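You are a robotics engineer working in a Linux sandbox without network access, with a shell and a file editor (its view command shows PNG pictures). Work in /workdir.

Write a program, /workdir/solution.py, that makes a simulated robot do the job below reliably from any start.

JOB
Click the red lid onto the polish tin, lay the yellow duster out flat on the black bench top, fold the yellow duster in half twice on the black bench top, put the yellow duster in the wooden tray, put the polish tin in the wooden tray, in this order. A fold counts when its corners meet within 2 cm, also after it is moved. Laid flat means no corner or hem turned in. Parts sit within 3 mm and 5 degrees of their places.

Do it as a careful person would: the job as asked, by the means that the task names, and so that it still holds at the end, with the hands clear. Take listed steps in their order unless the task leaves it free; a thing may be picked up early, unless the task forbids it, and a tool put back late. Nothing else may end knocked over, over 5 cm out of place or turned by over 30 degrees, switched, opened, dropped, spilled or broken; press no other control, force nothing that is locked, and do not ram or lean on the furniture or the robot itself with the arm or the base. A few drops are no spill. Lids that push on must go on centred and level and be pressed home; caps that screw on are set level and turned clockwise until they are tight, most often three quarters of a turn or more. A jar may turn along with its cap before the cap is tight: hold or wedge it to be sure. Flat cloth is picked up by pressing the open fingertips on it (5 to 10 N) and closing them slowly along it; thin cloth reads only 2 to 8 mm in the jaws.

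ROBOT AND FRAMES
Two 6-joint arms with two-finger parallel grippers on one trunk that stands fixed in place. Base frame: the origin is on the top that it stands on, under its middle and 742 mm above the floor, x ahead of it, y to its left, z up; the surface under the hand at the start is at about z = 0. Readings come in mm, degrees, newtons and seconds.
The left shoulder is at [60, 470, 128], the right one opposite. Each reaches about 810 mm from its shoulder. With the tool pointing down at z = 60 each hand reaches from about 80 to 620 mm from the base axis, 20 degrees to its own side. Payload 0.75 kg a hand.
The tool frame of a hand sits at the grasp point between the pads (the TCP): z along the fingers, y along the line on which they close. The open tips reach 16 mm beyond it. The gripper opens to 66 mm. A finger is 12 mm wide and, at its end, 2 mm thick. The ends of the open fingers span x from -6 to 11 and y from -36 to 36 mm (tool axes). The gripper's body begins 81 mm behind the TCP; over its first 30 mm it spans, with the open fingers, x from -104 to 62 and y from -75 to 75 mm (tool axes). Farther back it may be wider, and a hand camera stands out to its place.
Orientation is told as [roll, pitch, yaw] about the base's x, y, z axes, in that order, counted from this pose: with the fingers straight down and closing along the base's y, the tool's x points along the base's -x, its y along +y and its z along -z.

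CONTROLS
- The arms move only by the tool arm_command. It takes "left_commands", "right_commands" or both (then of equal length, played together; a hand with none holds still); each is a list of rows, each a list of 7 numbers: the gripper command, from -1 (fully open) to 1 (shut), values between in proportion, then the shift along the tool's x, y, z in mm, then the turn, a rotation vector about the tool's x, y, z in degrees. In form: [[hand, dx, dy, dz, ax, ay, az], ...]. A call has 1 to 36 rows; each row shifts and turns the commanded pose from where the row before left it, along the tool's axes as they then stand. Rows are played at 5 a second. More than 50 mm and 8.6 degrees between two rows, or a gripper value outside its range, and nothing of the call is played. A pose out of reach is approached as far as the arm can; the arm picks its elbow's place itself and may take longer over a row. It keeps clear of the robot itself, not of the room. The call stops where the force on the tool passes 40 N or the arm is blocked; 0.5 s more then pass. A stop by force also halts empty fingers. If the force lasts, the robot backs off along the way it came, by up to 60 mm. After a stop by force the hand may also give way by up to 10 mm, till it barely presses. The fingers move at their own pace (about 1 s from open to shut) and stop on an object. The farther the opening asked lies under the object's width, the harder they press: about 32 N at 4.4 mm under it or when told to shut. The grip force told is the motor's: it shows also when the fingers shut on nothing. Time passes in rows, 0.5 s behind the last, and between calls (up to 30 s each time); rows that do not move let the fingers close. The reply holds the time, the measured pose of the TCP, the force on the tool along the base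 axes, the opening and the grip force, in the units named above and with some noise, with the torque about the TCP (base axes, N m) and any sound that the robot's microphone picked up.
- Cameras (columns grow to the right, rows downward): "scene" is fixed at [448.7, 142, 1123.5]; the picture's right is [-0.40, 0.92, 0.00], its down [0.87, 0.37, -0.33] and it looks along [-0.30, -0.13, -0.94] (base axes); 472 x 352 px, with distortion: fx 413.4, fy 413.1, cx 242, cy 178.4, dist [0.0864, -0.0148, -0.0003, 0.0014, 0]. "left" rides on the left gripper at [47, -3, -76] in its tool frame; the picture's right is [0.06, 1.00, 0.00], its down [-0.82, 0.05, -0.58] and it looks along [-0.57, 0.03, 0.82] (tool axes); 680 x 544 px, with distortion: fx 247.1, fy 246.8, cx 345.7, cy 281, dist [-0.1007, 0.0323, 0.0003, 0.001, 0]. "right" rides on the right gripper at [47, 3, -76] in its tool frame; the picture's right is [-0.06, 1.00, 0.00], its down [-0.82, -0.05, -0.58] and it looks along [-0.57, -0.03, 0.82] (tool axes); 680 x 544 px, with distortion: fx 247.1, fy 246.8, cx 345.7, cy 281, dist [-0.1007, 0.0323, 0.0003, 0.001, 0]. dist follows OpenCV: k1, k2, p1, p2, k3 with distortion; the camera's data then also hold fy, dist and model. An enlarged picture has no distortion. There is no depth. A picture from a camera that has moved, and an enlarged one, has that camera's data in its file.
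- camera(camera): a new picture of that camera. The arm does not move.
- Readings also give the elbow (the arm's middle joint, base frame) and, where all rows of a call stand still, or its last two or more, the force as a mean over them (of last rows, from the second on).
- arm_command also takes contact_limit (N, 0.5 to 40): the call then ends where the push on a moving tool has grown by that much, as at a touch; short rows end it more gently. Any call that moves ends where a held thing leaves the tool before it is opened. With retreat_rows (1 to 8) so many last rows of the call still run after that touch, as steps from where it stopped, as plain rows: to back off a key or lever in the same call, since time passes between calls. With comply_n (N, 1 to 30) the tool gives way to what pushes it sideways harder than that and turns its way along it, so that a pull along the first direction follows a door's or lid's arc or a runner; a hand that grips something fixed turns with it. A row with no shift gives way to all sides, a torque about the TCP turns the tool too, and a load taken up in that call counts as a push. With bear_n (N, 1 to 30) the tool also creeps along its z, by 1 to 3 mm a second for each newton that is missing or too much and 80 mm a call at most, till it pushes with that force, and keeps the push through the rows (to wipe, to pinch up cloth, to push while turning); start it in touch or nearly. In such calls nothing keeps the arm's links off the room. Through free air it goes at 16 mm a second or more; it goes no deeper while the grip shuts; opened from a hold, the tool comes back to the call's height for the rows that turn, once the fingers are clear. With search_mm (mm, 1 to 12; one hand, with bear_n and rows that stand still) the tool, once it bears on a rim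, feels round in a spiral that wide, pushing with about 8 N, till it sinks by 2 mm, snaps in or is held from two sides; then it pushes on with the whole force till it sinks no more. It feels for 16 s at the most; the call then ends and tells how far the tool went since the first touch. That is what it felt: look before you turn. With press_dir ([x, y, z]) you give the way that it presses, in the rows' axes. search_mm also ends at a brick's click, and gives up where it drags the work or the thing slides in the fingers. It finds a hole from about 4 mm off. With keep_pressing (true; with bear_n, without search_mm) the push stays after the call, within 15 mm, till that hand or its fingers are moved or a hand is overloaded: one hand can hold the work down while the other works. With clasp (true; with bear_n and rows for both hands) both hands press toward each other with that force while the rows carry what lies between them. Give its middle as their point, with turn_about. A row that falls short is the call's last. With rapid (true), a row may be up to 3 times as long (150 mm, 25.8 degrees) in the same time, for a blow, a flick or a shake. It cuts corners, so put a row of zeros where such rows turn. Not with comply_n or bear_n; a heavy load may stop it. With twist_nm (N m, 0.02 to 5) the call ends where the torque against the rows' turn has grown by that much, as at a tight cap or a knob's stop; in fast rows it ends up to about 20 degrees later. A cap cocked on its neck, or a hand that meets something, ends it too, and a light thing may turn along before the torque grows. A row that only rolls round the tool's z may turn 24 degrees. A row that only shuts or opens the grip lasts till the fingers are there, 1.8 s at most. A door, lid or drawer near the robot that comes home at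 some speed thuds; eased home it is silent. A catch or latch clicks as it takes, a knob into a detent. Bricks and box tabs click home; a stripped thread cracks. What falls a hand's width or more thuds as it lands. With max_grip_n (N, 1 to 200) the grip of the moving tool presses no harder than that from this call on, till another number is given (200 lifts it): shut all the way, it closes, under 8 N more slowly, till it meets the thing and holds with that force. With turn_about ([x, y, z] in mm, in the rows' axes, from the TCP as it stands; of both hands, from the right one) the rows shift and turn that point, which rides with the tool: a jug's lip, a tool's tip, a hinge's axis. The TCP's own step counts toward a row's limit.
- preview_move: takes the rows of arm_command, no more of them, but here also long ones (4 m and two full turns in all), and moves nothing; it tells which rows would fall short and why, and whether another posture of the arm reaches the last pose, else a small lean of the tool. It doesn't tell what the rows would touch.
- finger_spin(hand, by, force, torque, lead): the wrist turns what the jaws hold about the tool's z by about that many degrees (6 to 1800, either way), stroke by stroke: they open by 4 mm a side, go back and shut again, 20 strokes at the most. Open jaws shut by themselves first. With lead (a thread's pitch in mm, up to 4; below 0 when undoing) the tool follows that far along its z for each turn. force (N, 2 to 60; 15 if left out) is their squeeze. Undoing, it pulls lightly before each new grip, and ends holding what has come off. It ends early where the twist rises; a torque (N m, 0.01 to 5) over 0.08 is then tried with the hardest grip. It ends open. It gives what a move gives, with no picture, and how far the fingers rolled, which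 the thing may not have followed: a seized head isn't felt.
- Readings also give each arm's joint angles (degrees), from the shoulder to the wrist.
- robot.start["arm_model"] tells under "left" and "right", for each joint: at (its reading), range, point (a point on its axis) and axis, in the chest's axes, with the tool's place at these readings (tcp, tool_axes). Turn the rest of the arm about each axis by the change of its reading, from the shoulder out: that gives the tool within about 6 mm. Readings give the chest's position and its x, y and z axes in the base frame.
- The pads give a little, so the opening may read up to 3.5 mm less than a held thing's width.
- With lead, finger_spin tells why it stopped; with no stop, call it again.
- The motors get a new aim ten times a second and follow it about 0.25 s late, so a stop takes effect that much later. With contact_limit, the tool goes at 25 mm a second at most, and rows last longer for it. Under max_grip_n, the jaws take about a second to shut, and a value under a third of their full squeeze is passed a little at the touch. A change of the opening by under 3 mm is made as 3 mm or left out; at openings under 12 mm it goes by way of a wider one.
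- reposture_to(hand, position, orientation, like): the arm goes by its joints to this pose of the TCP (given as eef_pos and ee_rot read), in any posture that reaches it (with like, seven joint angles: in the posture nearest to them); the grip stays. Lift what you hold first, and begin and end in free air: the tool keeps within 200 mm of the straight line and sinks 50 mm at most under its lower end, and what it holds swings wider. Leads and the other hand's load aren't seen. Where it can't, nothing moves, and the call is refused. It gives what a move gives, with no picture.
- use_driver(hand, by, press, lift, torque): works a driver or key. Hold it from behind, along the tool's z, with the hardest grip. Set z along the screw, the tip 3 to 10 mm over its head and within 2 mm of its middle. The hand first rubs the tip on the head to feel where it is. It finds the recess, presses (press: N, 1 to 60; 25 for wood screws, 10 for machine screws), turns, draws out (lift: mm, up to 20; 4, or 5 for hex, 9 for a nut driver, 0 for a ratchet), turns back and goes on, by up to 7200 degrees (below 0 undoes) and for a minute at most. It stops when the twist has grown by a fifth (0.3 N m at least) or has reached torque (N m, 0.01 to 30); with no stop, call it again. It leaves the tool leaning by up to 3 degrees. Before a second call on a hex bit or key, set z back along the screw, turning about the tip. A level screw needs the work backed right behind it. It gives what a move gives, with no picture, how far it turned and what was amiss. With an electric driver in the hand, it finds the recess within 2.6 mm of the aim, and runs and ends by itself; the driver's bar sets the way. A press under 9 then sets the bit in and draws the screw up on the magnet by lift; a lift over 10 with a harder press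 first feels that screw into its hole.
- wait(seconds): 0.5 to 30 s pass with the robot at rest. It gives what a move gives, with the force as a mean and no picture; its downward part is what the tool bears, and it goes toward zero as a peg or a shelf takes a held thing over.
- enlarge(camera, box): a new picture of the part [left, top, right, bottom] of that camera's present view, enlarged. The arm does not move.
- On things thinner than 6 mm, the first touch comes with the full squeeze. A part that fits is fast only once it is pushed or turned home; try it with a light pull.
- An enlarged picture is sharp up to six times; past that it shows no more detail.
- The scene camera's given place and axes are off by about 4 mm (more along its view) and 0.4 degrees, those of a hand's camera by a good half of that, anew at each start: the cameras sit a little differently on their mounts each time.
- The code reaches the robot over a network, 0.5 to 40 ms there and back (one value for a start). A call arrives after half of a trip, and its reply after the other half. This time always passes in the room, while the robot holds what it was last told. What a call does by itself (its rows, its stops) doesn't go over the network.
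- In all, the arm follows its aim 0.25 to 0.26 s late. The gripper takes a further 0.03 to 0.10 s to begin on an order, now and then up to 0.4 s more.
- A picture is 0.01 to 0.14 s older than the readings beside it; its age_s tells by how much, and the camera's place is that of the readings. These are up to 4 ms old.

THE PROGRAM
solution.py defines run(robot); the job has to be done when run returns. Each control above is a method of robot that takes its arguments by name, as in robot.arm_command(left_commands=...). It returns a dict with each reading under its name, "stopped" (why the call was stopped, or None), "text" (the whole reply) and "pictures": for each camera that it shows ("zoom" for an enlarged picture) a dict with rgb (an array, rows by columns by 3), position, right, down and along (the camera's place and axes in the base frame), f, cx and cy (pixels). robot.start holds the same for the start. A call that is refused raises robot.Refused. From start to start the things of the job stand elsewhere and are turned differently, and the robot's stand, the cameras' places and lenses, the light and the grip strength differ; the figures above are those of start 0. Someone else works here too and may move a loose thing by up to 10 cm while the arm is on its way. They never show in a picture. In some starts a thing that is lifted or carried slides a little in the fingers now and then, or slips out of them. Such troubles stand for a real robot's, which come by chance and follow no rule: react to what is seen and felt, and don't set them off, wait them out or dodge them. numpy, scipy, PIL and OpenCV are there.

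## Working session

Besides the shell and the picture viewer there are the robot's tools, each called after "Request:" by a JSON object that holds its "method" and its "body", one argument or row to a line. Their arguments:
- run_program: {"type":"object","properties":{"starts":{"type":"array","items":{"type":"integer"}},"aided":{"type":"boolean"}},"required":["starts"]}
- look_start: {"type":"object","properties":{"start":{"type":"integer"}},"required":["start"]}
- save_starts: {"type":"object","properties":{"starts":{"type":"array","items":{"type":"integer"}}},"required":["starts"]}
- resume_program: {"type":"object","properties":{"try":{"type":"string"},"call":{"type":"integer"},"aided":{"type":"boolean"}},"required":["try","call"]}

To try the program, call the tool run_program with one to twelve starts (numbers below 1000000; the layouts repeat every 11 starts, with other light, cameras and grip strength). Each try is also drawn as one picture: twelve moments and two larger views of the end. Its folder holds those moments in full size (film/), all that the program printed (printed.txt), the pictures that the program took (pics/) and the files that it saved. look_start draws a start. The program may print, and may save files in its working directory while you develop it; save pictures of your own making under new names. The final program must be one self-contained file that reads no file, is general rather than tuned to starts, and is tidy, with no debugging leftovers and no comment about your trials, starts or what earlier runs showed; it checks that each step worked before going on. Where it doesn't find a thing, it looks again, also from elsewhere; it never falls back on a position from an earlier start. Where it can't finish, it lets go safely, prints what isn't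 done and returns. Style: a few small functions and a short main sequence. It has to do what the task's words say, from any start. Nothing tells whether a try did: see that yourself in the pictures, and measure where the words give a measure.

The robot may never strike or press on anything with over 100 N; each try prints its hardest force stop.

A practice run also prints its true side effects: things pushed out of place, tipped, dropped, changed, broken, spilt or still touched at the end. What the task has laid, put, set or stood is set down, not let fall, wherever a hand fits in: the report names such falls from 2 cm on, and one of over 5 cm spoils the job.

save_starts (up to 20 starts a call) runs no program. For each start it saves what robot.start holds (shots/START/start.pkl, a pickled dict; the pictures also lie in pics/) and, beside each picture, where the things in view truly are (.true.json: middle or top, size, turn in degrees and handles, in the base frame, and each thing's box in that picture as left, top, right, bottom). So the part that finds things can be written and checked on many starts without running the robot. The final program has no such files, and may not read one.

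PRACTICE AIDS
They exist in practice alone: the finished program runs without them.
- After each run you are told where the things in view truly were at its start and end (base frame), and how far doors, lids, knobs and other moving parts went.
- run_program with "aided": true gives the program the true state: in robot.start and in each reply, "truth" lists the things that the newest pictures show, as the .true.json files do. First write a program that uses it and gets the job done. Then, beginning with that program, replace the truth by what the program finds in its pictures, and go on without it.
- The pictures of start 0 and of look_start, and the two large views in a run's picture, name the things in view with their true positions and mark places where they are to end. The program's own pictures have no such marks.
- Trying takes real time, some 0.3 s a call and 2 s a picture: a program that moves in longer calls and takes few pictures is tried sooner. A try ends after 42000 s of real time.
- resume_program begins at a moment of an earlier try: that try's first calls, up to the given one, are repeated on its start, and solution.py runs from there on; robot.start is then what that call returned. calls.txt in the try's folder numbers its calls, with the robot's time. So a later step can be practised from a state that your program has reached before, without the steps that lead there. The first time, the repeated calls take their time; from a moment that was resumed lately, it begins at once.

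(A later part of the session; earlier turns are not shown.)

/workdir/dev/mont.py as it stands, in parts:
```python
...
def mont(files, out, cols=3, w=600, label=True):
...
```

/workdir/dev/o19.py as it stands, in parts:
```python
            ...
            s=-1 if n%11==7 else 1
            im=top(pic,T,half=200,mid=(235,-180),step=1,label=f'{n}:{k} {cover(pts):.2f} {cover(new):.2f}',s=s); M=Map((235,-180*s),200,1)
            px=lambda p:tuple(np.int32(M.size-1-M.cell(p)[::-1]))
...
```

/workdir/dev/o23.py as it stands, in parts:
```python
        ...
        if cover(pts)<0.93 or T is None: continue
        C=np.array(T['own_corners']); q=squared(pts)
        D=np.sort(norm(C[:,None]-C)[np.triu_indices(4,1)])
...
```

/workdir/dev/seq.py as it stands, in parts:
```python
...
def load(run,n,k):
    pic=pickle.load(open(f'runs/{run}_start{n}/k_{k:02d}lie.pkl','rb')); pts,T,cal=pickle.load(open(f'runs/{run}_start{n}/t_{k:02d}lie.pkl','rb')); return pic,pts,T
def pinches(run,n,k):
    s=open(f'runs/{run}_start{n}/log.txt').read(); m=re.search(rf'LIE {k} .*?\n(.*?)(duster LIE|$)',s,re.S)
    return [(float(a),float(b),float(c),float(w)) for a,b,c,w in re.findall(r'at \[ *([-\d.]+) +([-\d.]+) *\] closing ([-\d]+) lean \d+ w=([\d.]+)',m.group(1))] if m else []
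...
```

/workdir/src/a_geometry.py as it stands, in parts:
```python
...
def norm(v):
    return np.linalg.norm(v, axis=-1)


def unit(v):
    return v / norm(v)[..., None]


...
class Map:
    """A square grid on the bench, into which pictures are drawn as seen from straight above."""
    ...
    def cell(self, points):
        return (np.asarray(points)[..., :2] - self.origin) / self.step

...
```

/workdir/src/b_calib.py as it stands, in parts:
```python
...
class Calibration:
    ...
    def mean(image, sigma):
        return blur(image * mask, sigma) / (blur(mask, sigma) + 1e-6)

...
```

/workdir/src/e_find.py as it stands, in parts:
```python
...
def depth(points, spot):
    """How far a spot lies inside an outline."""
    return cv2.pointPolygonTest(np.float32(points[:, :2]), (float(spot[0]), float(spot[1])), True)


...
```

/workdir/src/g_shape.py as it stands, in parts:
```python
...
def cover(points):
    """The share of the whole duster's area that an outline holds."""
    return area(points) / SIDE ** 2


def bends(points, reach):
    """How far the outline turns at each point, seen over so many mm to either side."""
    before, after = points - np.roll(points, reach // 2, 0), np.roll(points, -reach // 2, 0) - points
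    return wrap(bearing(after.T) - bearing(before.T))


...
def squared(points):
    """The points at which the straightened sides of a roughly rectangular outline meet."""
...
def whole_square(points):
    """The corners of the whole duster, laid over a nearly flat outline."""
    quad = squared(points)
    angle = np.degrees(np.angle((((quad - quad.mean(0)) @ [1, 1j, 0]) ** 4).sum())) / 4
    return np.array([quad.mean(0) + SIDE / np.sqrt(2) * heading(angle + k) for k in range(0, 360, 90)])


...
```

View /workdir/v/a.png

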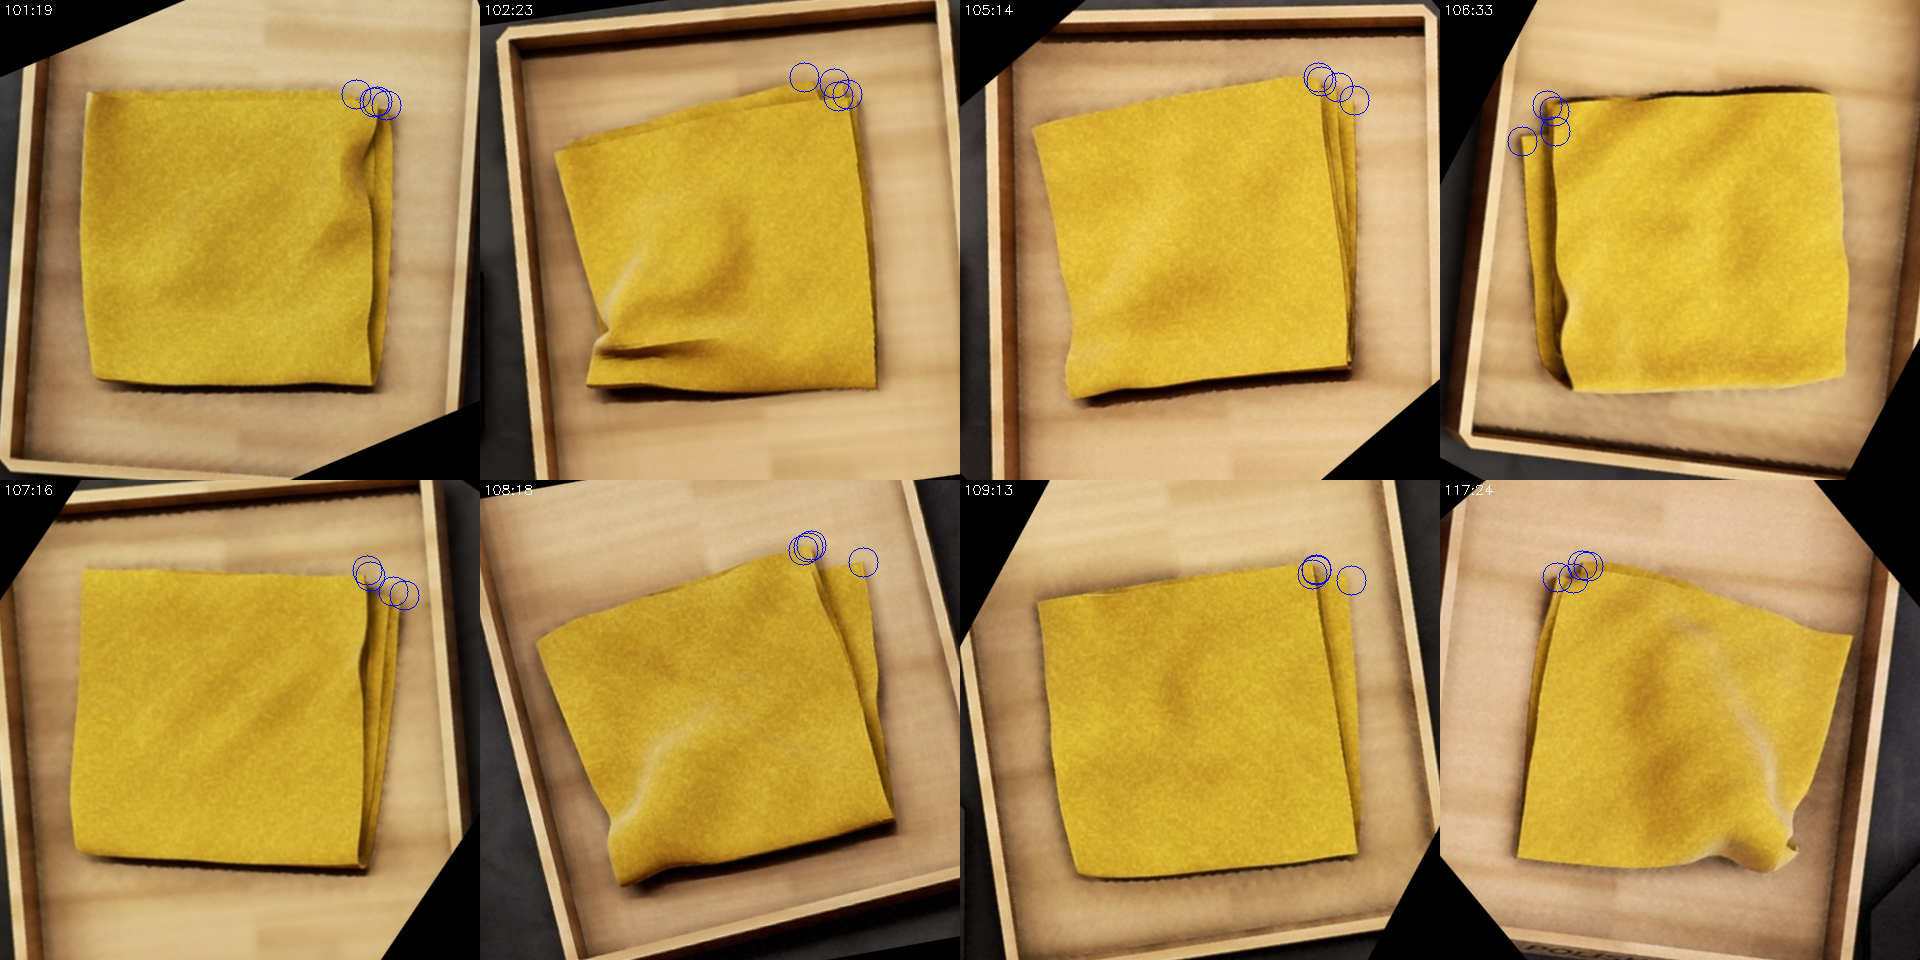

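```bash
cd /workdir; cat > dev/o25.py <<'EOF'
import sys; sys.path.insert(0,'dev'); from seq import *
run=sys.argv[1]; ims=[]; w=int(sys.argv[2]); cols=int(sys.argv[3])
for a in sys.argv[4:]:
    n,ks=a.split(':')
    for k in map(int,ks.split(',')):
        pic,pts,T=load(run,n,k); im=top(pic,T,half=205,mid=(235,-180),step=410/w,label=f'{n}:{k} {cover(pts):.2f}',grips=pinches(run,n,k),s=-1 if int(n)%11==7 else 1)
        M=Map((235,-180*(-1 if int(n)%11==7 else 1)),205,410/w)
        for i,c in enumerate(T['own_corners']):
            u,v=M.cell(np.array(c)); cv2.putText(im,f'{i}',(int(M.size-v+8),int(M.size-u+14)),0,0.5,(255,0,0),2)
        ims.append(im)
mont(ims,'v/a.png',cols,w)
EOF
python3 dev/o25.py 043 330 6 104:16,18,20,22,24,26 101:7,9,11,13,14,15 100:20,22,25,27,30,32 102:9,11,14,16,18,19
```

```text
(no output)
```

View /workdir/v/a.png

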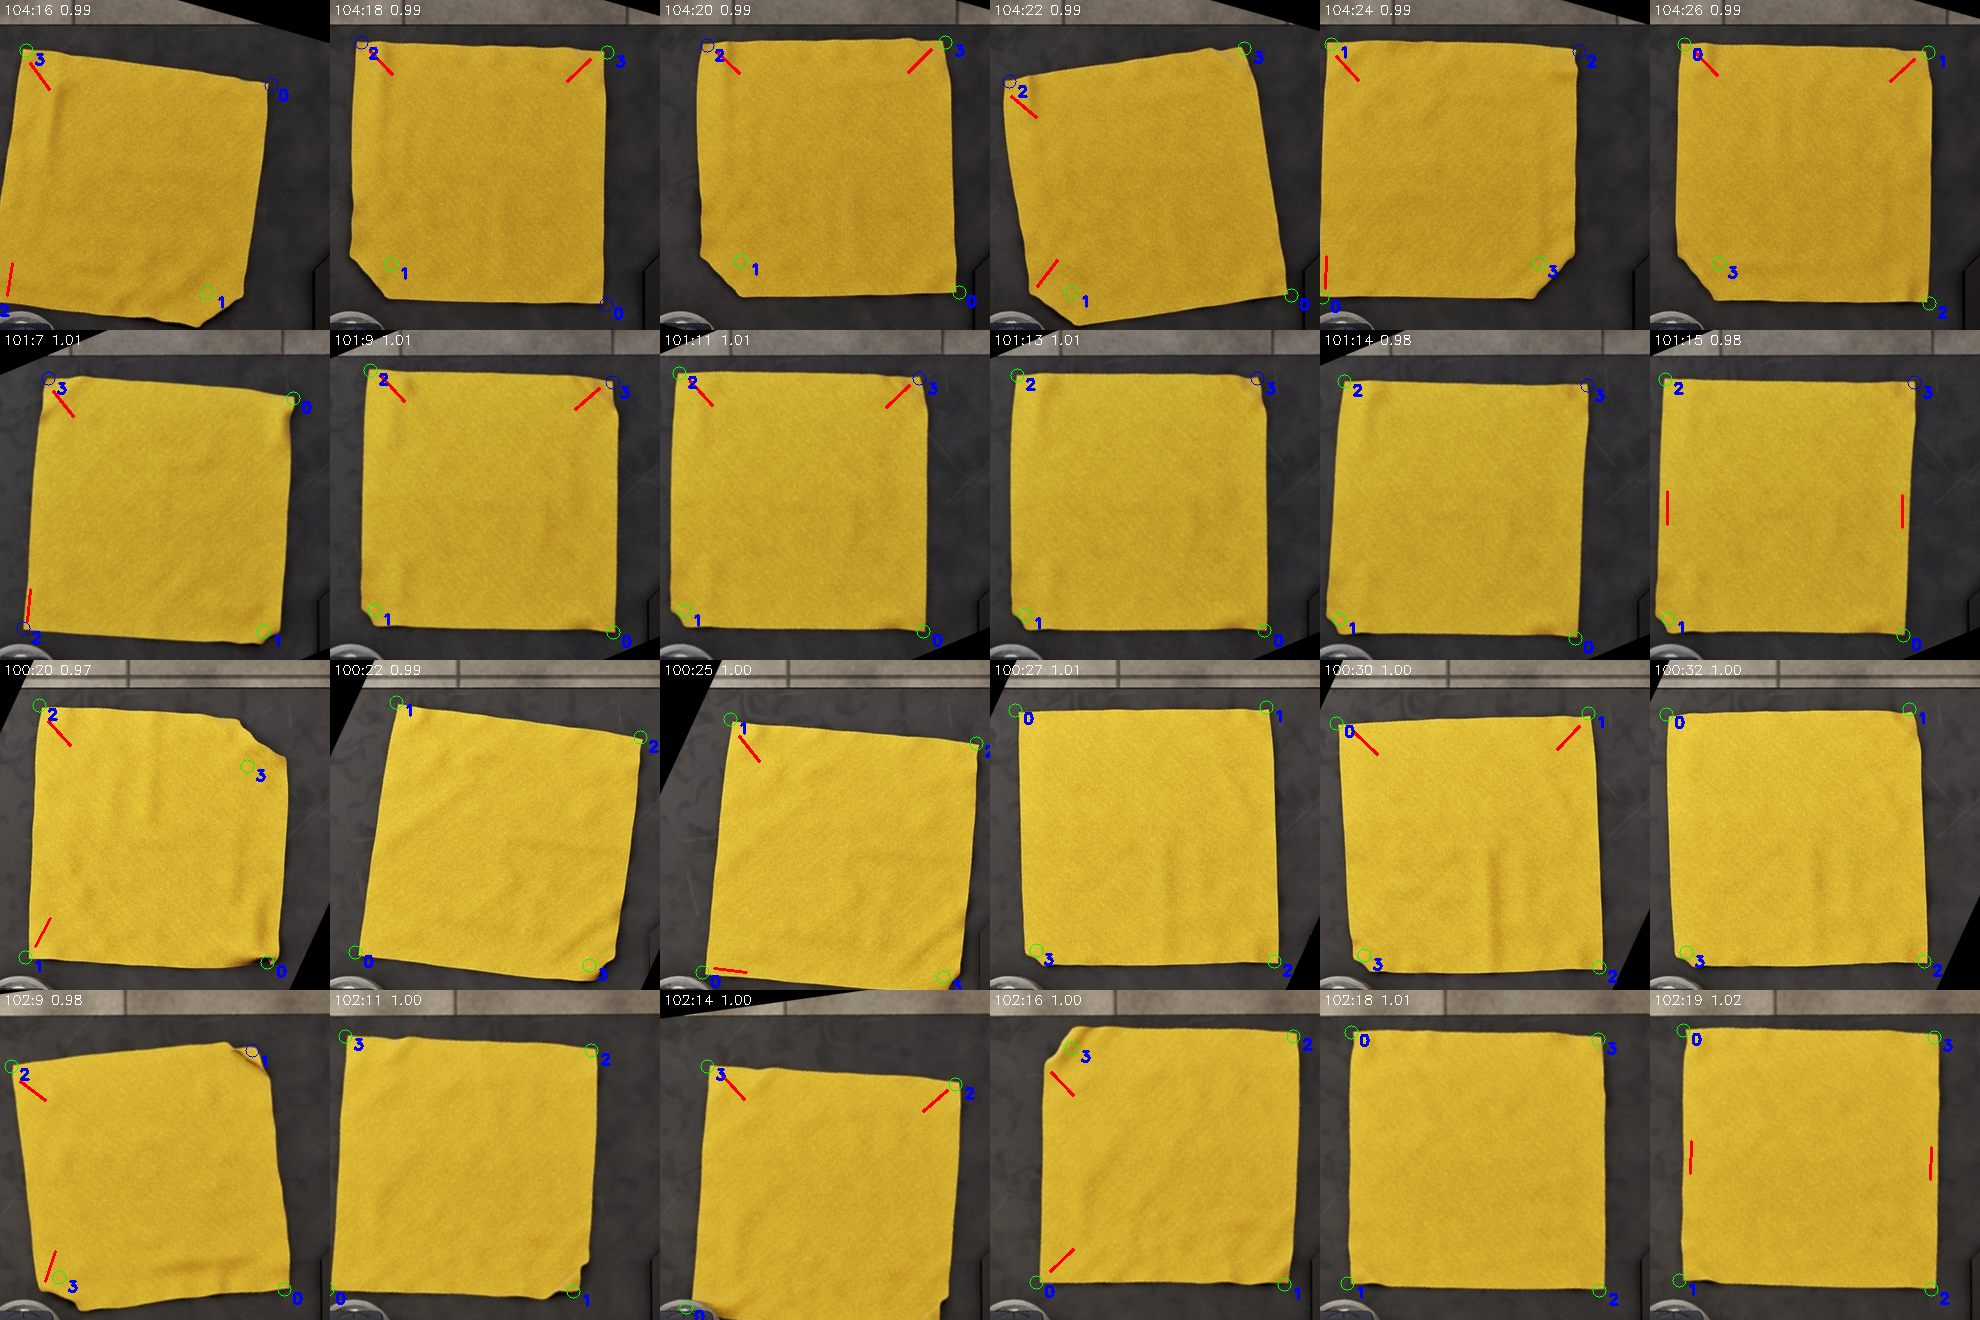

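```bash
cd /workdir; for n in 104 101; do grep -E "sheet|hang|LIE" runs/043_start$n/log.txt | sed -E 's/sides=.*frame=\[[^]]*\]//; s/open.*//' | sed -n '/LIE 14 /,/LIE 29/p;' | head -40; done; grep -E "sheet|hang|LIE" runs/043_start101/log.txt | sed -E 's/sides=.*frame=\[[^]]*\]//; s/open.*//' | sed -n '/LIE 5 /,/LIE 13/p;'; grep -E "sheet|hang|LIE" runs/043_start100/log.txt | sed -E 's/sides=.*frame=\[[^]]*\]//; s/open.*//' | sed -n '/LIE 18 /,/LIE 32/p;'
```

```text
   duster LIE 14 t=449 cover=0.867  [[358, 1, 8], [339, -265, 1], [77, -311, 10], [81, -29, 9]] 
> sheet *x twist -97 length 278 worth 1.92
   duster hang w=[2.9, 2.0] [[32, -274, 299], [55, -283, 65], [40, -20, 63], [40, -82, 275]] 
   duster LIE 15 t=488 cover=0.699  [[414, -310, -45], [201, -233, 1], [213, 36, 6], [403, -37, -91]] 
   duster LIE 16 t=505 cover=0.986  [[332, -311, 8], [75, -234, 1], [66, 37, 6], [377, -8, 4]] 
> sheet *x twist -82 length 311 worth 2.46
   duster hang w=[2.6, 2.3] [[-15, -336, 56], [31, -52, 75], [60, -66, 325], [45, -305, 287]] 
   duster LIE 17 t=545 cover=0.729  [[165, -315, 8], [233, -60, 1], [425, -47, -92], [412, -340, -42]] 
   duster LIE 18 t=562 cover=0.992  [[62, -317, 6], [112, -51, 1], [385, -13, 8], [375, -320, 1]] 
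> sheet *x twist 2 length 311 worth 2.33
   duster hang w=[2.6, 2.6] [[24, -350, 37], [46, -60, 37], [38, -63, 288], [36, -313, 279]] 
   duster LIE 19 t=594 cover=0.849  [[142, -348, 5], [181, -80, 1], [429, -39, -32], [412, -329, -43]] 
   duster LIE 20 t=611 cover=0.993  [[76, -346, 5], [116, -77, 1], [382, -33, 8], [388, -331, 1]] 
> sheet *x twist -1 length 304 worth 1.41
   duster hang w=[2.3, 2.6] [[21, -344, 37], [46, -55, 40], [37, -63, 288], [43, -305, 282]] 
   duster LIE 21 t=643 cover=0.855  [[144, -350, 6], [178, -82, 1], [429, -36, -28], [413, -325, -43]] 
   duster LIE 22 t=660 cover=0.994  [[73, -349, 5], [77, -77, 1], [337, 1, 7], [380, -292, 1]] 
> sheet *x twist -96 length 262 worth 0.70
   duster hang w=[2.6, 2.6] [[14, -50, 36], [35, -46, 254], [41, -264, 297], [70, -273, 78]] 
   duster LIE 23 t=700 cover=0.775  [[160, 18, 5], [398, 4, -51], [410, -290, -51], [209, -249, 2]] 
   duster LIE 24 t=716 cover=0.991  [[71, 22, 4], [386, 11, 1], [375, -296, 6], [114, -248, 1]] 
> sheet *x twist -88 length 311 worth 2.47
   duster hang w=[2.3, 2.6] [[38, -82, 319], [35, -315, 289], [21, -322, 50], [39, -43, 90]] 
   duster LIE 25 t=754 cover=0.788  [[415, -39, -63], [412, -329, -43], [149, -322, 6], [211, -69, 1]] 
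   duster LIE 26 t=771 cover=0.991  [[384, -18, 4], [375, -322, 1], [63, -322, 5], [113, -61, 1]] 
> sheet *x twist 2 length 309 worth 2.00
   duster hang w=[2.3, 2.6] [[33, -62, 287], [33, -315, 285], [27, -322, 33], [58, -32, 47]] 
   duster LIE 27 t=802 cover=0.847  [[417, -37, -42], [412, -326, -37], [140, -329, 6], [151, -23, 1]] 
   duster LIE 28 t=819 cover=1.004  [[384, -32, 5], [377, -332, 1], [65, -330, 5], [73, -22, 1]] 
   duster LIE 29 t=834 cover=1.005  [[388, -21, 5], [384, -331, 1], [70, -328, 5], [73, -22, 1]] 
   duster LIE 14 t=421 cover=0.976  [[57, -293, 1], [80, 1, 1], [376, -6, 3], [370, -306, 6]] 
   duster LIE 15 t=436 cover=0.982  [[60, -290, 1], [82, 2, 1], [379, 6, 2], [373, -303, 7]] 
   duster hang w=[2.4, 2.2] [[384, -229, 20], [89, -253, 58], [77, -247, 32], [385, -225, 23]] 
   duster LIE 16 t=471 cover=0.488  [[401, -162, 3], [99, -171, 1], [89, -167, 1], [403, -149, 1]] 
   duster hang w=[2.2, 3.1] [[521, -165, 27], [515, -166, 30], [520, -172, 22], [526, -156, 27]] 
   duster LIE 17 t=508 cover=0.249  [[338, -163, 4], [333, -156, 5], [335, -153, 6], [338, -148, 5]] 
   duster LIE 18 t=521 cover=0.247  [[309, -160, 5], [307, -151, 6], [310, -150, 7], [315, -148, 5]] 
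   duster LIE 19 t=548 cover=0.259  [[246, 144, 16], [244, 139, 16], [246, 146, 14], [251, 156, 10]] 
   duster LIE 20 t=548 cover=0.259  [[246, 144, 16], [244, 139, 16], [246, 146, 14], [251, 156, 10]] 
   duster LIE 21 t=570 cover=0.259  [[246, 144, 16], [244, 139, 16], [246, 146, 14], [251, 156, 10]] 
   duster LIE 22 t=593 cover=0.259  [[246, 144, 16], [244, 139, 16], [246, 146, 14], [251, 156, 10]] 
   duster LIE 5 t=201 cover=0.788  [[370, -270, 1], [106, -285, 1], [156, -25, 3], [293, 30, 10]] 
> sheet *x twist -14 length 311 worth 1.70
   duster hang w=[3.2, 2.9] [[47, -300, 291], [38, -290, 28], [35, 9, 59], [32, -61, 294]] 
   duster LIE 6 t=233 cover=0.804  [[411, -317, -38], [175, -303, 1], [161, -10, 6], [415, -28, -54]] 
   duster LIE 7 t=251 cover=1.008  [[355, -340, 3], [65, -303, 1], [69, -4, 6], [378, -35, 7]] 
> sheet *x twist -85 length 311 worth 1.86
   duster hang w=[2.7, 2.4] [[-2, -317, 47], [8, -35, 82], [45, -68, 323], [42, -302, 291]] 
   duster LIE 8 t=290 cover=0.788  [[159, -332, 5], [184, -37, 1], [422, -36, -65], [430, -316, -29]] 
   duster LIE 9 t=308 cover=1.006  [[64, -327, 3], [91, -30, 1], [390, -25, 3], [373, -325, 7]] 
> sheet *x twist 3 length 309 worth 1.68
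   duster hang w=[2.9, 2.4] [[57, -309, 24], [42, -32, 65], [26, -61, 279], [45, -301, 291]] 
   duster LIE 10 t=341 cover=0.845  [[133, -307, 1], [178, -13, 1], [418, -28, -57], [417, -316, -31]] 
   duster LIE 11 t=357 cover=1.011  [[65, -303, 1], [90, -5, 1], [386, 1, 2], [379, -297, 7]] 
> sheet *x twist 1 length 308 worth 1.96
   duster hang w=[2.6, 2.6] [[11, -323, 31], [44, -33, 61], [28, -63, 279], [43, -307, 295]] 
   duster LIE 12 t=389 cover=0.860  [[133, -320, 1], [169, -23, 1], [423, -31, -48], [418, -319, -30]] 
   duster LIE 13 t=406 cover=1.011  [[66, -317, 1], [86, -19, 1], [383, -9, 3], [379, -307, 6]] 
   duster LIE 18 t=568 cover=0.842  [[335, -246, 1], [135, -297, 1], [89, -27, 1], [345, -76, 1]] 
> sheet *x twist -91 length 236 worth 0.98
   duster hang w=[2.7, 2.2] [[49, -285, 59], [55, -65, 31], [42, -29, 273], [41, -261, 271]] 
   duster LIE 19 t=613 cover=0.796  [[165, -316, 3], [166, -16, 1], [409, -27, -60], [387, -272, 7]] 
   duster LIE 20 t=630 cover=0.967  [[64, -308, 1], [71, -7, 1], [384, -24, 1], [308, -282, 1]] 
> sheet *x twist -87 length 311 worth 2.10
   duster hang w=[2.7, 2.2] [[-29, -43, 45], [35, -85, 301], [24, -305, 286], [56, -306, 62]] 
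   duster LIE 21 t=669 cover=0.803  [[165, -15, 8], [401, -39, -58], [413, -334, -37], [188, -293, 1]] 
   duster LIE 22 t=686 cover=0.993  [[76, -7, 4], [388, -57, 1], [344, -361, 1], [61, -298, 1]] 
   duster LIE 23 t=699 cover=0.994  [[76, -7, 4], [388, -57, 1], [344, -361, 1], [59, -305, 1]] 
   duster LIE 24 t=712 cover=0.999  [[62, -19, 4], [376, -60, 1], [340, -365, 1], [50, -318, 1]] 
   duster LIE 25 t=724 cover=0.999  [[52, -28, 4], [366, -62, 1], [337, -368, 1], [46, -327, 1]] 
> sheet *x twist -84 length 311 worth 2.39
   duster hang w=[2.7, 2.1] [[37, -27, 282], [47, -296, 291], [76, -337, 56], [54, -62, 44]] 
   duster LIE 26 t=769 cover=0.780  [[410, -21, -63], [404, -319, -56], [164, -330, 1], [185, -39, 1]] 
   duster LIE 27 t=786 cover=1.008  [[378, -7, 1], [381, -318, 3], [66, -329, 1], [79, -32, 1]] 
   duster LIE 28 t=802 cover=1.006  [[367, 3, 1], [373, -308, 3], [58, -322, 1], [68, -26, 1]] 
   duster LIE 29 t=817 cover=1.005  [[364, 5, 1], [373, -308, 3], [58, -322, 1], [67, -28, 1]] 
   duster LIE 30 t=830 cover=0.997  [[362, 5, 1], [373, -308, 3], [58, -322, 1], [73, -30, 1]] 
> sheet *x twist -2 length 311 worth 2.35
   duster hang w=[2.7, 2.8] [[29, -52, 290], [39, -301, 285], [87, -311, 46], [47, -32, 62]] 
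   duster LIE 31 t=862 cover=0.804  [[409, -35, -66], [413, -321, -43], [143, -313, 1], [190, -23, 1]] 
   duster LIE 32 t=880 cover=1.000  [[373, 5, 2], [379, -297, 1], [66, -316, 1], [77, -20, 1]] 
```

```bash
cd /workdir; grep -B2 -A1 -h "STOP" runs/043_start*/log.txt | grep -v "row 3 (" | grep -E "STOP|pulls|^> " | cut -c1-330; cat > dev/o26.py <<'EOF'
import sys; sys.path.insert(0,'dev'); from seq import *
np.set_printoptions(precision=0,suppress=True,linewidth=220)
rows=[]
for run in ('038','043'):
  for d in sorted(glob.glob(f'runs/{run}_start*'),key=lambda d:int(d.split('start')[1])):
    n=int(d.split('start')[1])
    for f in sorted(glob.glob(d+'/t_*lie.pkl')):
        k=int(f.split('t_')[-1][:2]); pts,T,cal=pickle.load(open(f,'rb'))
        if cover(pts)<0.93 or T is None or pts[:,0].max()>401: continue
        C=np.array(T['own_corners']); sq=whole_square(pts); q=squared(pts)
        for c in sq:
            out=unit(c-sq.mean(0)); t=C[norm(C-c).argmin()]; j=(pts @ out - 100 * (np.abs((pts - c) @ np.cross(out, Z)) > 16)).argmax()
            rows.append((depth(pts,t),(c-t)@out,t[2],depth(pts,q[norm(q-c).argmin()]),(c-pts[j])@out,bends(pts,12)[j],bends(pts,20)[j],bends(pts,30)[j],n,k))
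r=np.array(rows); r=r[(r[:,4]>7)&(r[:,4]<45)]; r=r[np.argsort(r[:,0])]
print('tipdepth short z | quaddepth seen-short b12 b20 b30'); [print(x) for x in r[::2]]
EOF
python3 dev/o26.py
```

```text
   pulls {'left': (array([ 201.1, -172.7]), array([-131.2,    8.2])), 'right': (array([ 273.9, -369.8]), array([-199.7,   -8.2]))}
> tug t=474
   STOP t=488 stopped in row 21 (right hand): the force on the tool passed its limit at 45 N (the readings are from after the stop); the commanded pose is now the measured one {'left': (array([ 106.1, -173. ,    8.5]), [-1.4, 4.5, 2.7]), 'right': (array([ 129.3, -350.5,   20. ]), [-1.3, 5.4, 5.5])}
   pulls {'left': (array([ 215.9, -218.7]), array([-140.4,    6.7])), 'right': (array([ 263.4, -418.8]), array([-198.8,   -6.7]))}
> tug t=203
   STOP t=216 stopped in row 17 (right hand): the force on the tool passed its limit at 48 N (the readings are from after the stop) (hand on the robot's body); the commanded pose is now the measured one {'left': (array([ 149.2, -234.6,    9.3]), [-1.8, 5.6, 1.2]), 'right': (array([ 174.7, -424.8,    9.8]), [2.5, -4.4, 3.8])}
   pulls {'left': (array([228.7, -46.4]), array([-157.6,    3.4])), 'right': (array([ 251.2, -343.6]), array([-180.1,   -3.4]))}
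> tug t=233
   STOP t=247 stopped in row 2 (right hand): the force on the tool passed its limit at 45 N (the readings are from after the stop) (hand on the robot's body); the commanded pose is now the measured one {'left': (array([ 73.3, -43.7,   5.4]), [-0.5, 1.3, 0.8]), 'right': (array([  76.6, -325.2,   10.8]), [-0.9, 0.0, 3.3])}
   STOP t=625 stopped in row 5 (right hand): the arm was blocked (arm near the robot's body); the commanded pose is now the measured one {'left': (array([113.8, -64.2,  10.4]), [1.5, -7.0, -0.4]), 'right': (array([ 104.6, -301.4,   10.9]), [-3.1, -1.9, 0.5])}
> sheet -x twist 3 length 150 worth 1.00
   STOP t=540 stopped in row 4 (right hand): the held thing left the tool; the commanded pose is now the measured one {'left': (array([223.5, 149.3,   8.4]), [0.0, 0.8, 3.4]), 'right': (array([221.6,  48.7,   6.7]), [0.8, 0.1, 2.5])}
   pulls {'left': (array([ 172.6, -168.1]), array([-101.5,    9.3])), 'right': (array([ 245.9, -392.6]), array([-182.3,   -9.3]))}
> tug t=184
   STOP t=196 stopped in row 15 (right hand): the force on the tool passed its limit at 49 N (the readings are from after the stop) (hand on the robot's body); the commanded pose is now the measured one {'left': (array([ 126.2, -174.7,    5.6]), [-0.8, 2.5, 1.5]), 'right': (array([ 174. , -395.7,    2. ]), [2.3, 2.3, 3.1])}
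   pulls {'left': (array([ 133.9, -183.5]), array([-59.5,  11.3])), 'right': (array([ 214.6, -398.5]), array([-149.9,  -11.3]))}
> tug t=202
   STOP t=214 stopped in row 12 (right hand): the force on the tool passed its limit at 50 N (the readings are from after the stop) (hand on the robot's body); the commanded pose is now the measured one {'left': (array([ 120.1, -190.6,    7.4]), [-2.7, 11.1, 0.5]), 'right': (array([ 173.9, -401.5,    6.8]), [3.1, 0.9, 3.7])}
> fetch t=107 . 11
   STOP t=113 stopped in row 1 (right hand): the force on the tool passed its limit at 64 N (the readings are from after the stop); the commanded pose is now the measured one {'right': (array([-115.2, -203.9,    5. ]), [-1.2, 0.3, 0.0])}
   pulls {'left': (array([228.3, 368.8]), array([-156. ,    4.9])), 'right': (array([182.3,  76.7]), array([-108.2,   -4.9]))}
> tug t=282
   STOP t=293 stopped in row 14 (left hand): the force on the tool passed its limit at 48 N (the readings are from after the stop) (hand on the robot's body); the commanded pose is now the measured one {'left': (array([159.9, 355.8,  11.2]), [-0.5, -5.6, -0.3]), 'right': (array([131.3,  74.9,   2.1]), [-2.5, -10.4, -0.3])}
   pulls {'left': (array([166.7, 372.5]), array([-94.2,   4.2])), 'right': (array([129.4,  75.7]), array([-55.7,  -4.2]))}
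> tug t=299
   STOP t=310 stopped in row 9 (left hand): the force on the tool passed its limit at 44 N (the readings are from after the stop) (hand on the robot's body); the commanded pose is now the measured one {'left': (array([156.5, 359.1,  11.9]), [-2.7, -1.9, -0.4]), 'right': (array([116.1,  75.5,   1.4]), [-1.8, -9.5, 0.6])}
tipdepth short z | quaddepth seen-short b12 b20 b30
[-14.   5.   3. -15.  15.  59.  62.  63. 106.  10.]
[-10.  11.   4. -13.  18.  63.  65.  64. 106.   9.]
[-9.  1.  7. -9. 10. 75. 74. 73.  1. 12.]
[ -8.   4.   1. -11.  11.  73.  77.  73.  10.  10.]
[ -7.  20.   1. -23.  27.  69.  83.  69.  10.  19.]
[ -7.  29.   6. -34.  36.  60.  70.  61.  10.  22.]
[ -7.   3.   1.   0.   9.  74.  85. 101.   8.   8.]
[ -6.   9.   6. -13.  14.  74.  80.  80.   8.  11.]
[ -6.  10.   1. -11.  16.  65.  94.  85.   2.  26.]
[ -6.  21.   4. -27.  27.  61.  79.  74.   8.  12.]
[-5.  7.  7. -9. 11. 64. 72. 79. 16. 27.]
[ -5.   8.   3. -14.  13.  64.  78.  80.   8.  16.]
[ -5.  19.   1. -13.  13.  95.  92.  84. 100.  20.]
[ -5.   8.   4. -12.  13.  64.  72.  75.   8.  12.]
[ -5.   4.   1. -10.   8.  65.  72.  76. 104.  28.]
[ -5.   4.   1. -10.   8.  58.  67.  68.   6.  25.]
[ -5.   9.   1.  -9.  11.  66.  70.  70. 100.  32.]
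[ -5.  13.   1. -16.  17.  86.  86.  74. 106.   9.]
[ -5.  11.   3. -12.  12.  66.  77.  77.  10.  21.]
[ -5.  11.   3. -12.  13.  69.  75.  74.   3.   9.]
[ -4.   5.   1.  -8.   9.  71.  75.  80. 106.  24.]
[ -4.   9.   8. -12.  13.  51.  55.  61.  16.  27.]
[ -4.  29.   1. -31.  32.  50.  27.  24.   5.  16.]
[ -4.   6.   1. -10.  10.  47.  59.  68.   6.  23.]
[ -4.   7.   1. -10.  11.  62.  69.  70.   5.  19.]
[ -4.   8.   1. -11.  12.  55.  65.  71.   9.  18.]
[ -4.  18.   4. -22.  22.  71.  57.  47.   3.  41.]
[ -4.  15.   2. -10.  19.  57.  70.  67. 105.  23.]
[-4.  5.  1. -9.  8. 68. 74. 76. 10. 23.]
[ -4.  12.   1. -15.  14.  73.  79.  82.   3.  45.]
[ -4.  11.   4. -16.  15.  68.  75.  76.   8.  18.]
[ -4.  13.   1. -13.  14.  50.  63.  67.   4.  18.]
[ -4.   4.   1.  -7.   8.  82.  85.  82. 106.  10.]
[ -4.  13.  10. -12.  16.  40.  73.  71.   1.  11.]
[ -4.  30.   1. -18.  32.  68.  84. 122.   2.  24.]
[ -3.  22.   1. -22.  23.  93. 100.  81.   4.  11.]
[ -3.   8.   1. -10.  10.  68.  73.  75.  10.  20.]
[ -3.   6.   1.  -8.   8.  68.  73.  73. 105.  29.]
[ -3.  13.   1. -17.  17.  65.  72.  80. 106.   9.]
[ -3.   9.   1. -16.  12.  65.  71.  74.   7.   9.]
[ -3.  12.   1. -12.  15.  75. 102.  69.   6.  15.]
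[-3.  5.  1. -5.  8. 77. 82. 87.  3. 44.]
[ -3.  27.   5. -24.  29.  78.  75.  89.   1.  13.]
[-3.  6.  1. -6.  9. 76. 74. 71.  6. 17.]
[ -3.  11.   1. -12.  14.  69.  91.  81.   6.  17.]
[ -3.  10.   3.  -6.  13.  65.  71.  73. 101.  14.]
[ -3.   8.   2.  -8.  10.  64.  67.  71. 108.  30.]
[ -3.   8.   1. -12.  10.  84.  85.  80. 117.  15.]
[ -3.  21.   1. -26.  24.  63.  77.  53.   6.  27.]
[ -3.  14.  21. -13.  14.  52.  58.  62.   9.   7.]
[ -3.  28.   1. -22.  30.  68.  77.  82.   3.  48.]
[ -3.  11.   1. -12.  14.  57.  60.  59.   4.  28.]
[ -3.   6.   2.  -8.   8.  67.  71.  74. 105.  31.]
[ -3.  18.   2. -10.  20.  65.  74.  68. 105.  24.]
[ -3.  15.   4. -16.  17.  60.  68.  72.  10.  21.]
[ -3.   9.   1. -11.  12.  68.  80.  87.   6.  26.]
[ -2.   7.   1.  -5.   9.  70.  77.  80. 108.  13.]
[ -2.  20.   1. -20.  22.  93. 124. 124.   6.  26.]
[ -2.   9.   1. -10.  11.  67.  74.  79.   6.  23.]
[ -2.  18.   1. -13.  19.  66.  75.  78.   6.  25.]
[ -2.  14.   1. -17.  16.  65.  80.  74.   4.  13.]
[ -2.  17.   1. -14.  18.  48.  61.  62.   4.  19.]
[ -2.  16.   1. -17.  17.  65.  81.  72.   4.  12.]
[ -2.  16.   1. -14.  18.  64.  68.  69.   4.  27.]
[ -2.  16.   1. -16.  17.  60.  74.  77.   4.  18.]
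[ -2.   9.   1.  -6.   8.  71.  77.  79. 102.  16.]
[ -2.  15.   2. -17.  16.  66.  72.  70.   4.  28.]
[-2.  9.  7. -9.  8. 77. 78. 74.  1. 11.]
[ -2.  16.   3. -19.  18.  79.  77.  74.   9.   7.]
[ -2.  23.   1. -19.  21.  34.  50.  55.   6.  23.]
[-1.  8.  5. -8.  9. 55. 67. 73.  5. 17.]
[-1.  7.  1. -9.  8. 68. 72. 76. 16. 27.]
[ -1.  14.   6. -13.  15.  60.  65.  67.   6.  25.]
[ -1.  22.   6. -19.  24.  60.  64.  62.   6.  23.]
[-1. 11.  1. -9. 12. 52. 60. 68.  6. 17.]
[ -1.   7.   7. -10.   8.  62.  72.  78. 105.  23.]
[ -1.  21.   3. -23.  22.  56.  68.  66.   5.  22.]
[ -1.  39.   4. -33.  38.  61.  69.  73.   5.  19.]
[ -1.  16.   2. -17.  17.  67.  76.  74.   4.  29.]
[ -1.  28.   8. -26.  28.  40.  58.  65.   6.  27.]
[ -1.  17.   4. -16.  15.  68.  77.  73. 102.  13.]
[ -1.  16.   6. -15.  18.  55.  72.  73.   4.  27.]
[ -0.  41.   3. -25.  39.  41.  61.  68.   5.  22.]
[ -0.  15.   1. -14.  16.  61.  69.  68.   7.   9.]
[-0. 11.  1. -8. 12. 79. 88. 90.  5. 15.]
[ -0.  28.   1. -26.  28.  71.  73.  64.   5.  17.]
[-0. 13.  4. -9. 12. 86. 85. 85.  7.  9.]
[ -0.   9.   1.  -5.   8.  75.  82.  85. 110.  13.]
[  0.  11.   1. -12.  11.  56.  61.  63. 117.  19.]
[  0.  10.   6. -11.  10.  67.  73.  68. 101.  13.]
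[  0.  18.   5. -15.  15.  70.  79.  74. 102.  12.]
[  0.  14.  11. -10.  14.  57.  66.  71.   6.  14.]
[  0.  12.  12.  -8.  12.  66.  75.  80. 108.  28.]
[  0.  13.   1. -13.  12.  69.  67.  68. 106.  13.]
[  0.  24.   1. -23.  23.  72.  79.  80.   6.  30.]
[ 1. 16. 19. -9. 11. 70. 71. 70. 10. 10.]
[  1.  22.   8. -20.  21.  65.  52.  56.   6.  30.]
[  1.  20.   4. -18.  20.  66.  72.  74.   7.  20.]
[ 1.  9. 13. -7.  8. 75. 84. 88.  4. 20.]
[  1.  20.   1. -20.  19.  65.  75.  78. 106.  26.]
[  1.  11.   1. -10.  10.  64.  75.  70. 117.  19.]
[ 1. 10.  1. -5.  8. 80. 77. 74.  3. 48.]
[  1.  25.   1. -12.  24.  71.  89.  95.   3.   8.]
[  1.  38.   1. -36.  37.  65.  70.  42.   8.  16.]
[  2.  10.   8. -13.   8.  56.  62.  67. 104.  20.]
[  2.  17.   1. -16.  15.  68.  63.  59.   3.   7.]
[  2.  21.   5. -15.  19.  70.  73.  72.   1.  11.]
[  2.  12.   4. -10.  10.  59.  64.  69.  10.  21.]
[  2.  33.   1. -25.  28.  65.  69.  42.  10.  23.]
[  3.  14.  10. -10.  11.  43.  55.  65. 103.  24.]
[  3.  12.   8. -10.   9.  50.  63.  72. 107.  11.]
[  3.  15.   1.  -4.  12.  77.  85.  87. 100.   6.]
[  3.  19.   3. -11.  15.  61.  72.  76.  10.  22.]
[  6.  28.  15. -17.  20.  32.  34.  50.  16.  26.]
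[  6.  36.   1. -13.  22.  63.  70.  71.   8.  18.]
[  6.  35.   1. -18.  26.  33.  34.  40. 108.  11.]
[  6.  24.  19. -15.  16.  38.  41.  52.   9.   7.]
[  7.  48.   1. -38.  39.  32.  32.  43.   4.  14.]
[  7.  21.   1. -14.  12.  50.  46.  53. 103.  10.]
[  7.  21.   1. -14.  11.  45.  44.  53. 103.  12.]
[  8.  35.   1. -26.  24.  49.  42.  45.   9.  18.]
[  8.  32.   1. -21.  22.  44.  51.  46. 117.  15.]
[  8.  20.   1. -15.   9.  47.  50.  57. 101.  14.]
[  8.  22.   1. -14.  10.  58.  51.  56. 105.   9.]
[  8.  22.   1. -14.  11.  56.  49.  57. 105.   8.]
[  8.  41.   1. -25.  31.  30.  53.  50.   5.  17.]
[  8.  36.   1. -30.  25.  38.  38.  54.   2.  24.]
[  9.  22.   1. -12.  10.  41.  47.  58. 101.  15.]
[  9.  30.   1. -18.  20.  38.  37.  45. 106.  24.]
[  9.  39.   1. -31.  27.  50.  42.  43.   4.  13.]
[  9.  24.   1. -17.  12.  45.  45.  52. 101.   7.]
[ 10.  31.   1. -18.  20.  44.  42.  48. 100.  30.]
[ 10.  31.   1. -22.  19.  39.  38.  42. 117.  14.]
[ 10.  25.   1. -15.  14.  52.  51.  56. 100.  32.]
[ 11.  58.   1. -38.  42.  -6.   7.  25. 108.  28.]
[ 11.  41.   1. -31.  28.  -8.  17.  33. 102.  16.]
[ 12.  37.   1. -23.  25.  31.  39.  40. 117.  14.]
[ 13.  31.   1. -16.  14.  51.  49.  55. 100.  25.]
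[ 14.  50.   5.  -9.  26.  73.  77.  82. 105.  26.]
[ 15.  56.   1. -33.  39.   1.  10.  21.   8.  18.]
[ 15.  56.   1. -41.  34.  24.  28.  24.   7.  20.]
[ 16.  49.   7.  -9.  25.  77.  82.  85. 105.  24.]
[ 17.  56.   1. -37.  35.  34.  32.  29.  16.  26.]
[ 18.  59.   1. -36.  33.  43.  46.  44. 100.   6.]
[ 19.  61.   1. -34.  36.  44.  40.  34.   6.  27.]
[ 21.  51.   1. -31.  27.  25.  38.  44. 102.   9.]
[ 24.  62.   4. -38.  36.   8.  16.  23.   5.  15.]
[ 24.  63.   1. -27.  37.   3.   9.  23.   6.  14.]
[ 26.  69.   3. -38.  42.  11.   4.   8.   4.  14.]
[ 27.  62.   1. -31.  34.   1.  -0.  15. 104.  16.]
[ 30.  65.   1. -34.  34.   7.  -0.  10. 104.  22.]
[ 31.  69.   1. -39.  36.   7.  -1.  11. 104.  26.]
[ 32.  80.   1. -43.  44. -12.   4.  21. 100.  20.]
```

```bash
cd /workdir; grep -n -B3 -A3 "at 64 N" runs/043_start110/log.txt | cut -c1-260; awk '$2>105 && $2<120' runs/043_start110/calls.txt; grep -h "STOP" runs/035_*/log.txt runs/038_*/log.txt | grep -v "row 3 (" | cut -c1-260; ls runs/043_start110 | head -30; cat runs/043_start110/printed.txt | cut -c1-300
```

```text
8-   duster LIE 1 t=107 cover=0.149 sides=[123.7  97.2 163.   66.2] frame=[193.6 110.1] [[-109, -198, 1], [-106, -56, 2], [-104, -203, 45], [-201, -278, 1]] open 0.23 top 84.0 pairs 142 all 241 xy 241
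9-   duster LIE 2 t=107 cover=0.172 sides=[206.   77.9 188.   65.9] frame=[240.7 111.3] [[-109, -198, 1], [-106, -56, 2], [-104, -203, 45], [-201, -278, 1]] open 0.23 top 84.0 pairs 142 all 241 xy 241
10-> fetch t=107 . 11
11:   STOP t=113 stopped in row 1 (right hand): the force on the tool passed its limit at 64 N (the readings are from after the stop); the commanded pose is now the measured one {'right': (array([-115.2, -203.9,    5. ]), [-1.2, 0.3, 0.0])}
12-   duster LIE 3 t=132 cover=0.186 sides=[202.2 131.7 225.7  35.3] frame=[216.1 157.1] [[268, -41, 17], [233, -173, 1], [229, -14, 31], [267, -142, 1]] open 0.21 top 57.0 pairs 137 all 162 xy 159
13-> draw_out t=132 . [240. -10.   0.] Pinch(opening=48, force=11, slant=0)
14-   pinch t=145 (48, 11, 0) True right at [ 178.4 -143.3] closing 78 lean 0 w=3.5
90 105.7 s arm_command
91 106.8 s arm_command
92 106.8 s camera
93 106.9 s camera
94 106.9 s enlarge
95 107.0 s camera
96 107.0 s camera
97 107.1 s enlarge
98 107.1 s camera
99 109.1 s arm_command
100 110.7 s arm_command
101 110.7 s camera
102 112.4 s arm_command
103 113.4 s arm_command
104 116.1 s arm_command
   STOP t=303 stopped in row 5 (left hand): the arm was blocked (arm near the robot's body); the commanded pose is now the measured one {'left': (array([ 79.6, -21. ,  16.9]), [0.6, -4.5, 2.3]), 'right': (array([  98.7, -283.9,   18.5]), [-0.7, 1.3, 3.0])}
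   STOP t=64 stopped in row 1 (right hand): the force on the tool passed its limit at 41 N (the readings are from after the stop); the commanded pose is now the measured one {'right': (array([-150.4, -155.7,    6.5]), [-1.1, 1.8, -0.7])}
   STOP t=549 stopped in row 2 (left hand): the held thing left the tool; the commanded pose is now the measured one {'left': (array([105.3,  -2.9,  35.5]), [0.0, -2.3, 0.5]), 'right': (array([ 107.8, -265.1,   43. ]), [0.9, -1.1, -0.3])}
   STOP t=174 stopped in row 8 (right hand): the held thing left the tool; the commanded pose is now the measured one {'left': (array([ 92.2, -38.5, 189.9]), [0.6, -1.8, 2.9]), 'right': (array([328.8, -86.7, 190. ]), [-6.8, -7.5, -3.6])}
   STOP t=302 stopped in row 8 (left hand): the arm was blocked (arm near the robot's body); the commanded pose is now the measured one {'left': (array([ 97.2, -27.2,  18. ]), [0.7, 7.9, 0.4]), 'right': (array([  94.8, -199.3,   14.9]), [-1.6, -1.6, 0.4])}
   STOP t=405 stopped in row 12 (left hand): the arm was blocked (arm near the robot's body); the commanded pose is now the measured one {'left': (array([ 84.5, -28.1,  28.9]), [-0.6, 7.2, 0.7]), 'right': (array([  92.7, -283.6,   27.9]), [1.0, -0.3, 3.0])}
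   STOP t=302 stopped in row 5 (left hand): the arm was blocked (arm near the robot's body); the commanded pose is now the measured one {'left': (array([ 81.3, -21.8,  20.7]), [1.2, -9.4, 2.4]), 'right': (array([  92.5, -310.7,   14. ]), [-1.3, -0.8, 1.4])}
   STOP t=75 stopped in row 1 (right hand): the force on the tool passed its limit at 45 N (the readings are from after the stop); the commanded pose is now the measured one {'right': (array([-124.8, -132.2,    6.2]), [-0.3, 0.8, -1.6])}
   STOP t=184 stopped in row 5 (left hand): the arm was blocked (hand on the robot's body); the commanded pose is now the measured one {'left': (array([ 98.2, -11.8,   8.5]), [1.3, -7.5, 0.1]), 'right': (array([  75.8, -269.3,   10. ]), [0.6, -0.1, 0.9])}
   STOP t=125 stopped in row 7 (left hand): the arm was blocked (hand on the robot's body); the commanded pose is now the measured one {'left': (array([ 94.7, -22.1,  15.5]), [-0.7, 6.3, -0.4]), 'right': (array([  83.7, -236.4,   17.4]), [-1.9, -1.0, 1.2])}
   STOP t=402 stopped in row 5 (left hand): the arm was blocked (hand on the robot's body); the commanded pose is now the measured one {'left': (array([ 94.6, -27.3,  31.3]), [-0.2, 5.6, 2.2]), 'right': (array([  94.5, -190.3,   25.8]), [-0.8, 0.4, 3.8])}
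   STOP t=236 stopped in row 5 (left hand): the arm was blocked (hand on the robot's body); the commanded pose is now the measured one {'left': (array([101.7, -24.9,  14.9]), [0.0, 8.1, 0.4]), 'right': (array([  91.3, -150.8,   14.6]), [-1.5, -1.5, -0.2])}
   STOP t=410 stopped in row 10 (right hand): the held thing left the tool; the commanded pose is now the measured one {'right': (array([172.5, -75.7, 326. ]), [-1.8, -7.5, -5.4])}
   STOP t=222 stopped in row 4 (left hand): the held thing left the tool; the commanded pose is now the measured one {'left': (array([344.6, -37.8,  85.5]), [-4.2, 5.2, -2.1]), 'right': (array([ 356.3, -249.6,   97.7]), [-1.0, -0.4, 0.5])}
   STOP t=507 stopped in row 5 (right hand): the force on the tool passed its limit at 40 N (the readings are from after the stop); the commanded pose is now the measured one {'right': (array([112.8, 193.3,  31.6]), [0.4, -2.3, 0.5])}
   STOP t=811 stopped in row 2 (right hand): the arm was blocked (arm near the robot's body); the commanded pose is now the measured one {'left': (array([349.8, -28. ,   3.5]), [0.2, -2.9, 1.3]), 'right': (array([117.8, -36.2,   4. ]), [1.2, -0.9, 1.3])}
   STOP t=204 stopped in row 12 (right hand): the force on the tool passed its limit at 62 N (the readings are from after the stop); the commanded pose is now the measured one {'left': (array([259.8,  87.2, 122.9]), [3.9, -6.9, 1.0]), 'right': (array([371.2, -
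   STOP t=536 stopped in row 1 (left hand): the arm was blocked (arm near the robot's body); the commanded pose is now the measured one {'left': (array([101.5,  41.1,   5.2]), [1.3, -1.5, 0.7]), 'right': (array([331. ,  20.8,   2.1]), [2.3, 3.9, 2.5])}
cal.pkl
calls.txt
film
film.png
k_01lie.pkl
k_01lie.png
k_02lie.pkl
k_02lie.png
k_03lie.pkl
k_03lie.png
k_04lie.pkl
k_04lie.png
k_05lie.pkl
k_05lie.png
k_06hang.pkl
k_06hang.png
k_06lie.pkl
k_06lie.png
k_07hang.pkl
k_07hang.png
k_07lie.pkl
k_07lie.png
k_08hang.pkl
k_08hang.png
k_08lie.pkl
k_08lie.png
k_09hang.pkl
k_09hang.png
k_09lie.pkl
k_09lie.png
Stopped, as time is up: the duster is not folded and in the tray; the tin is not in the tray
```

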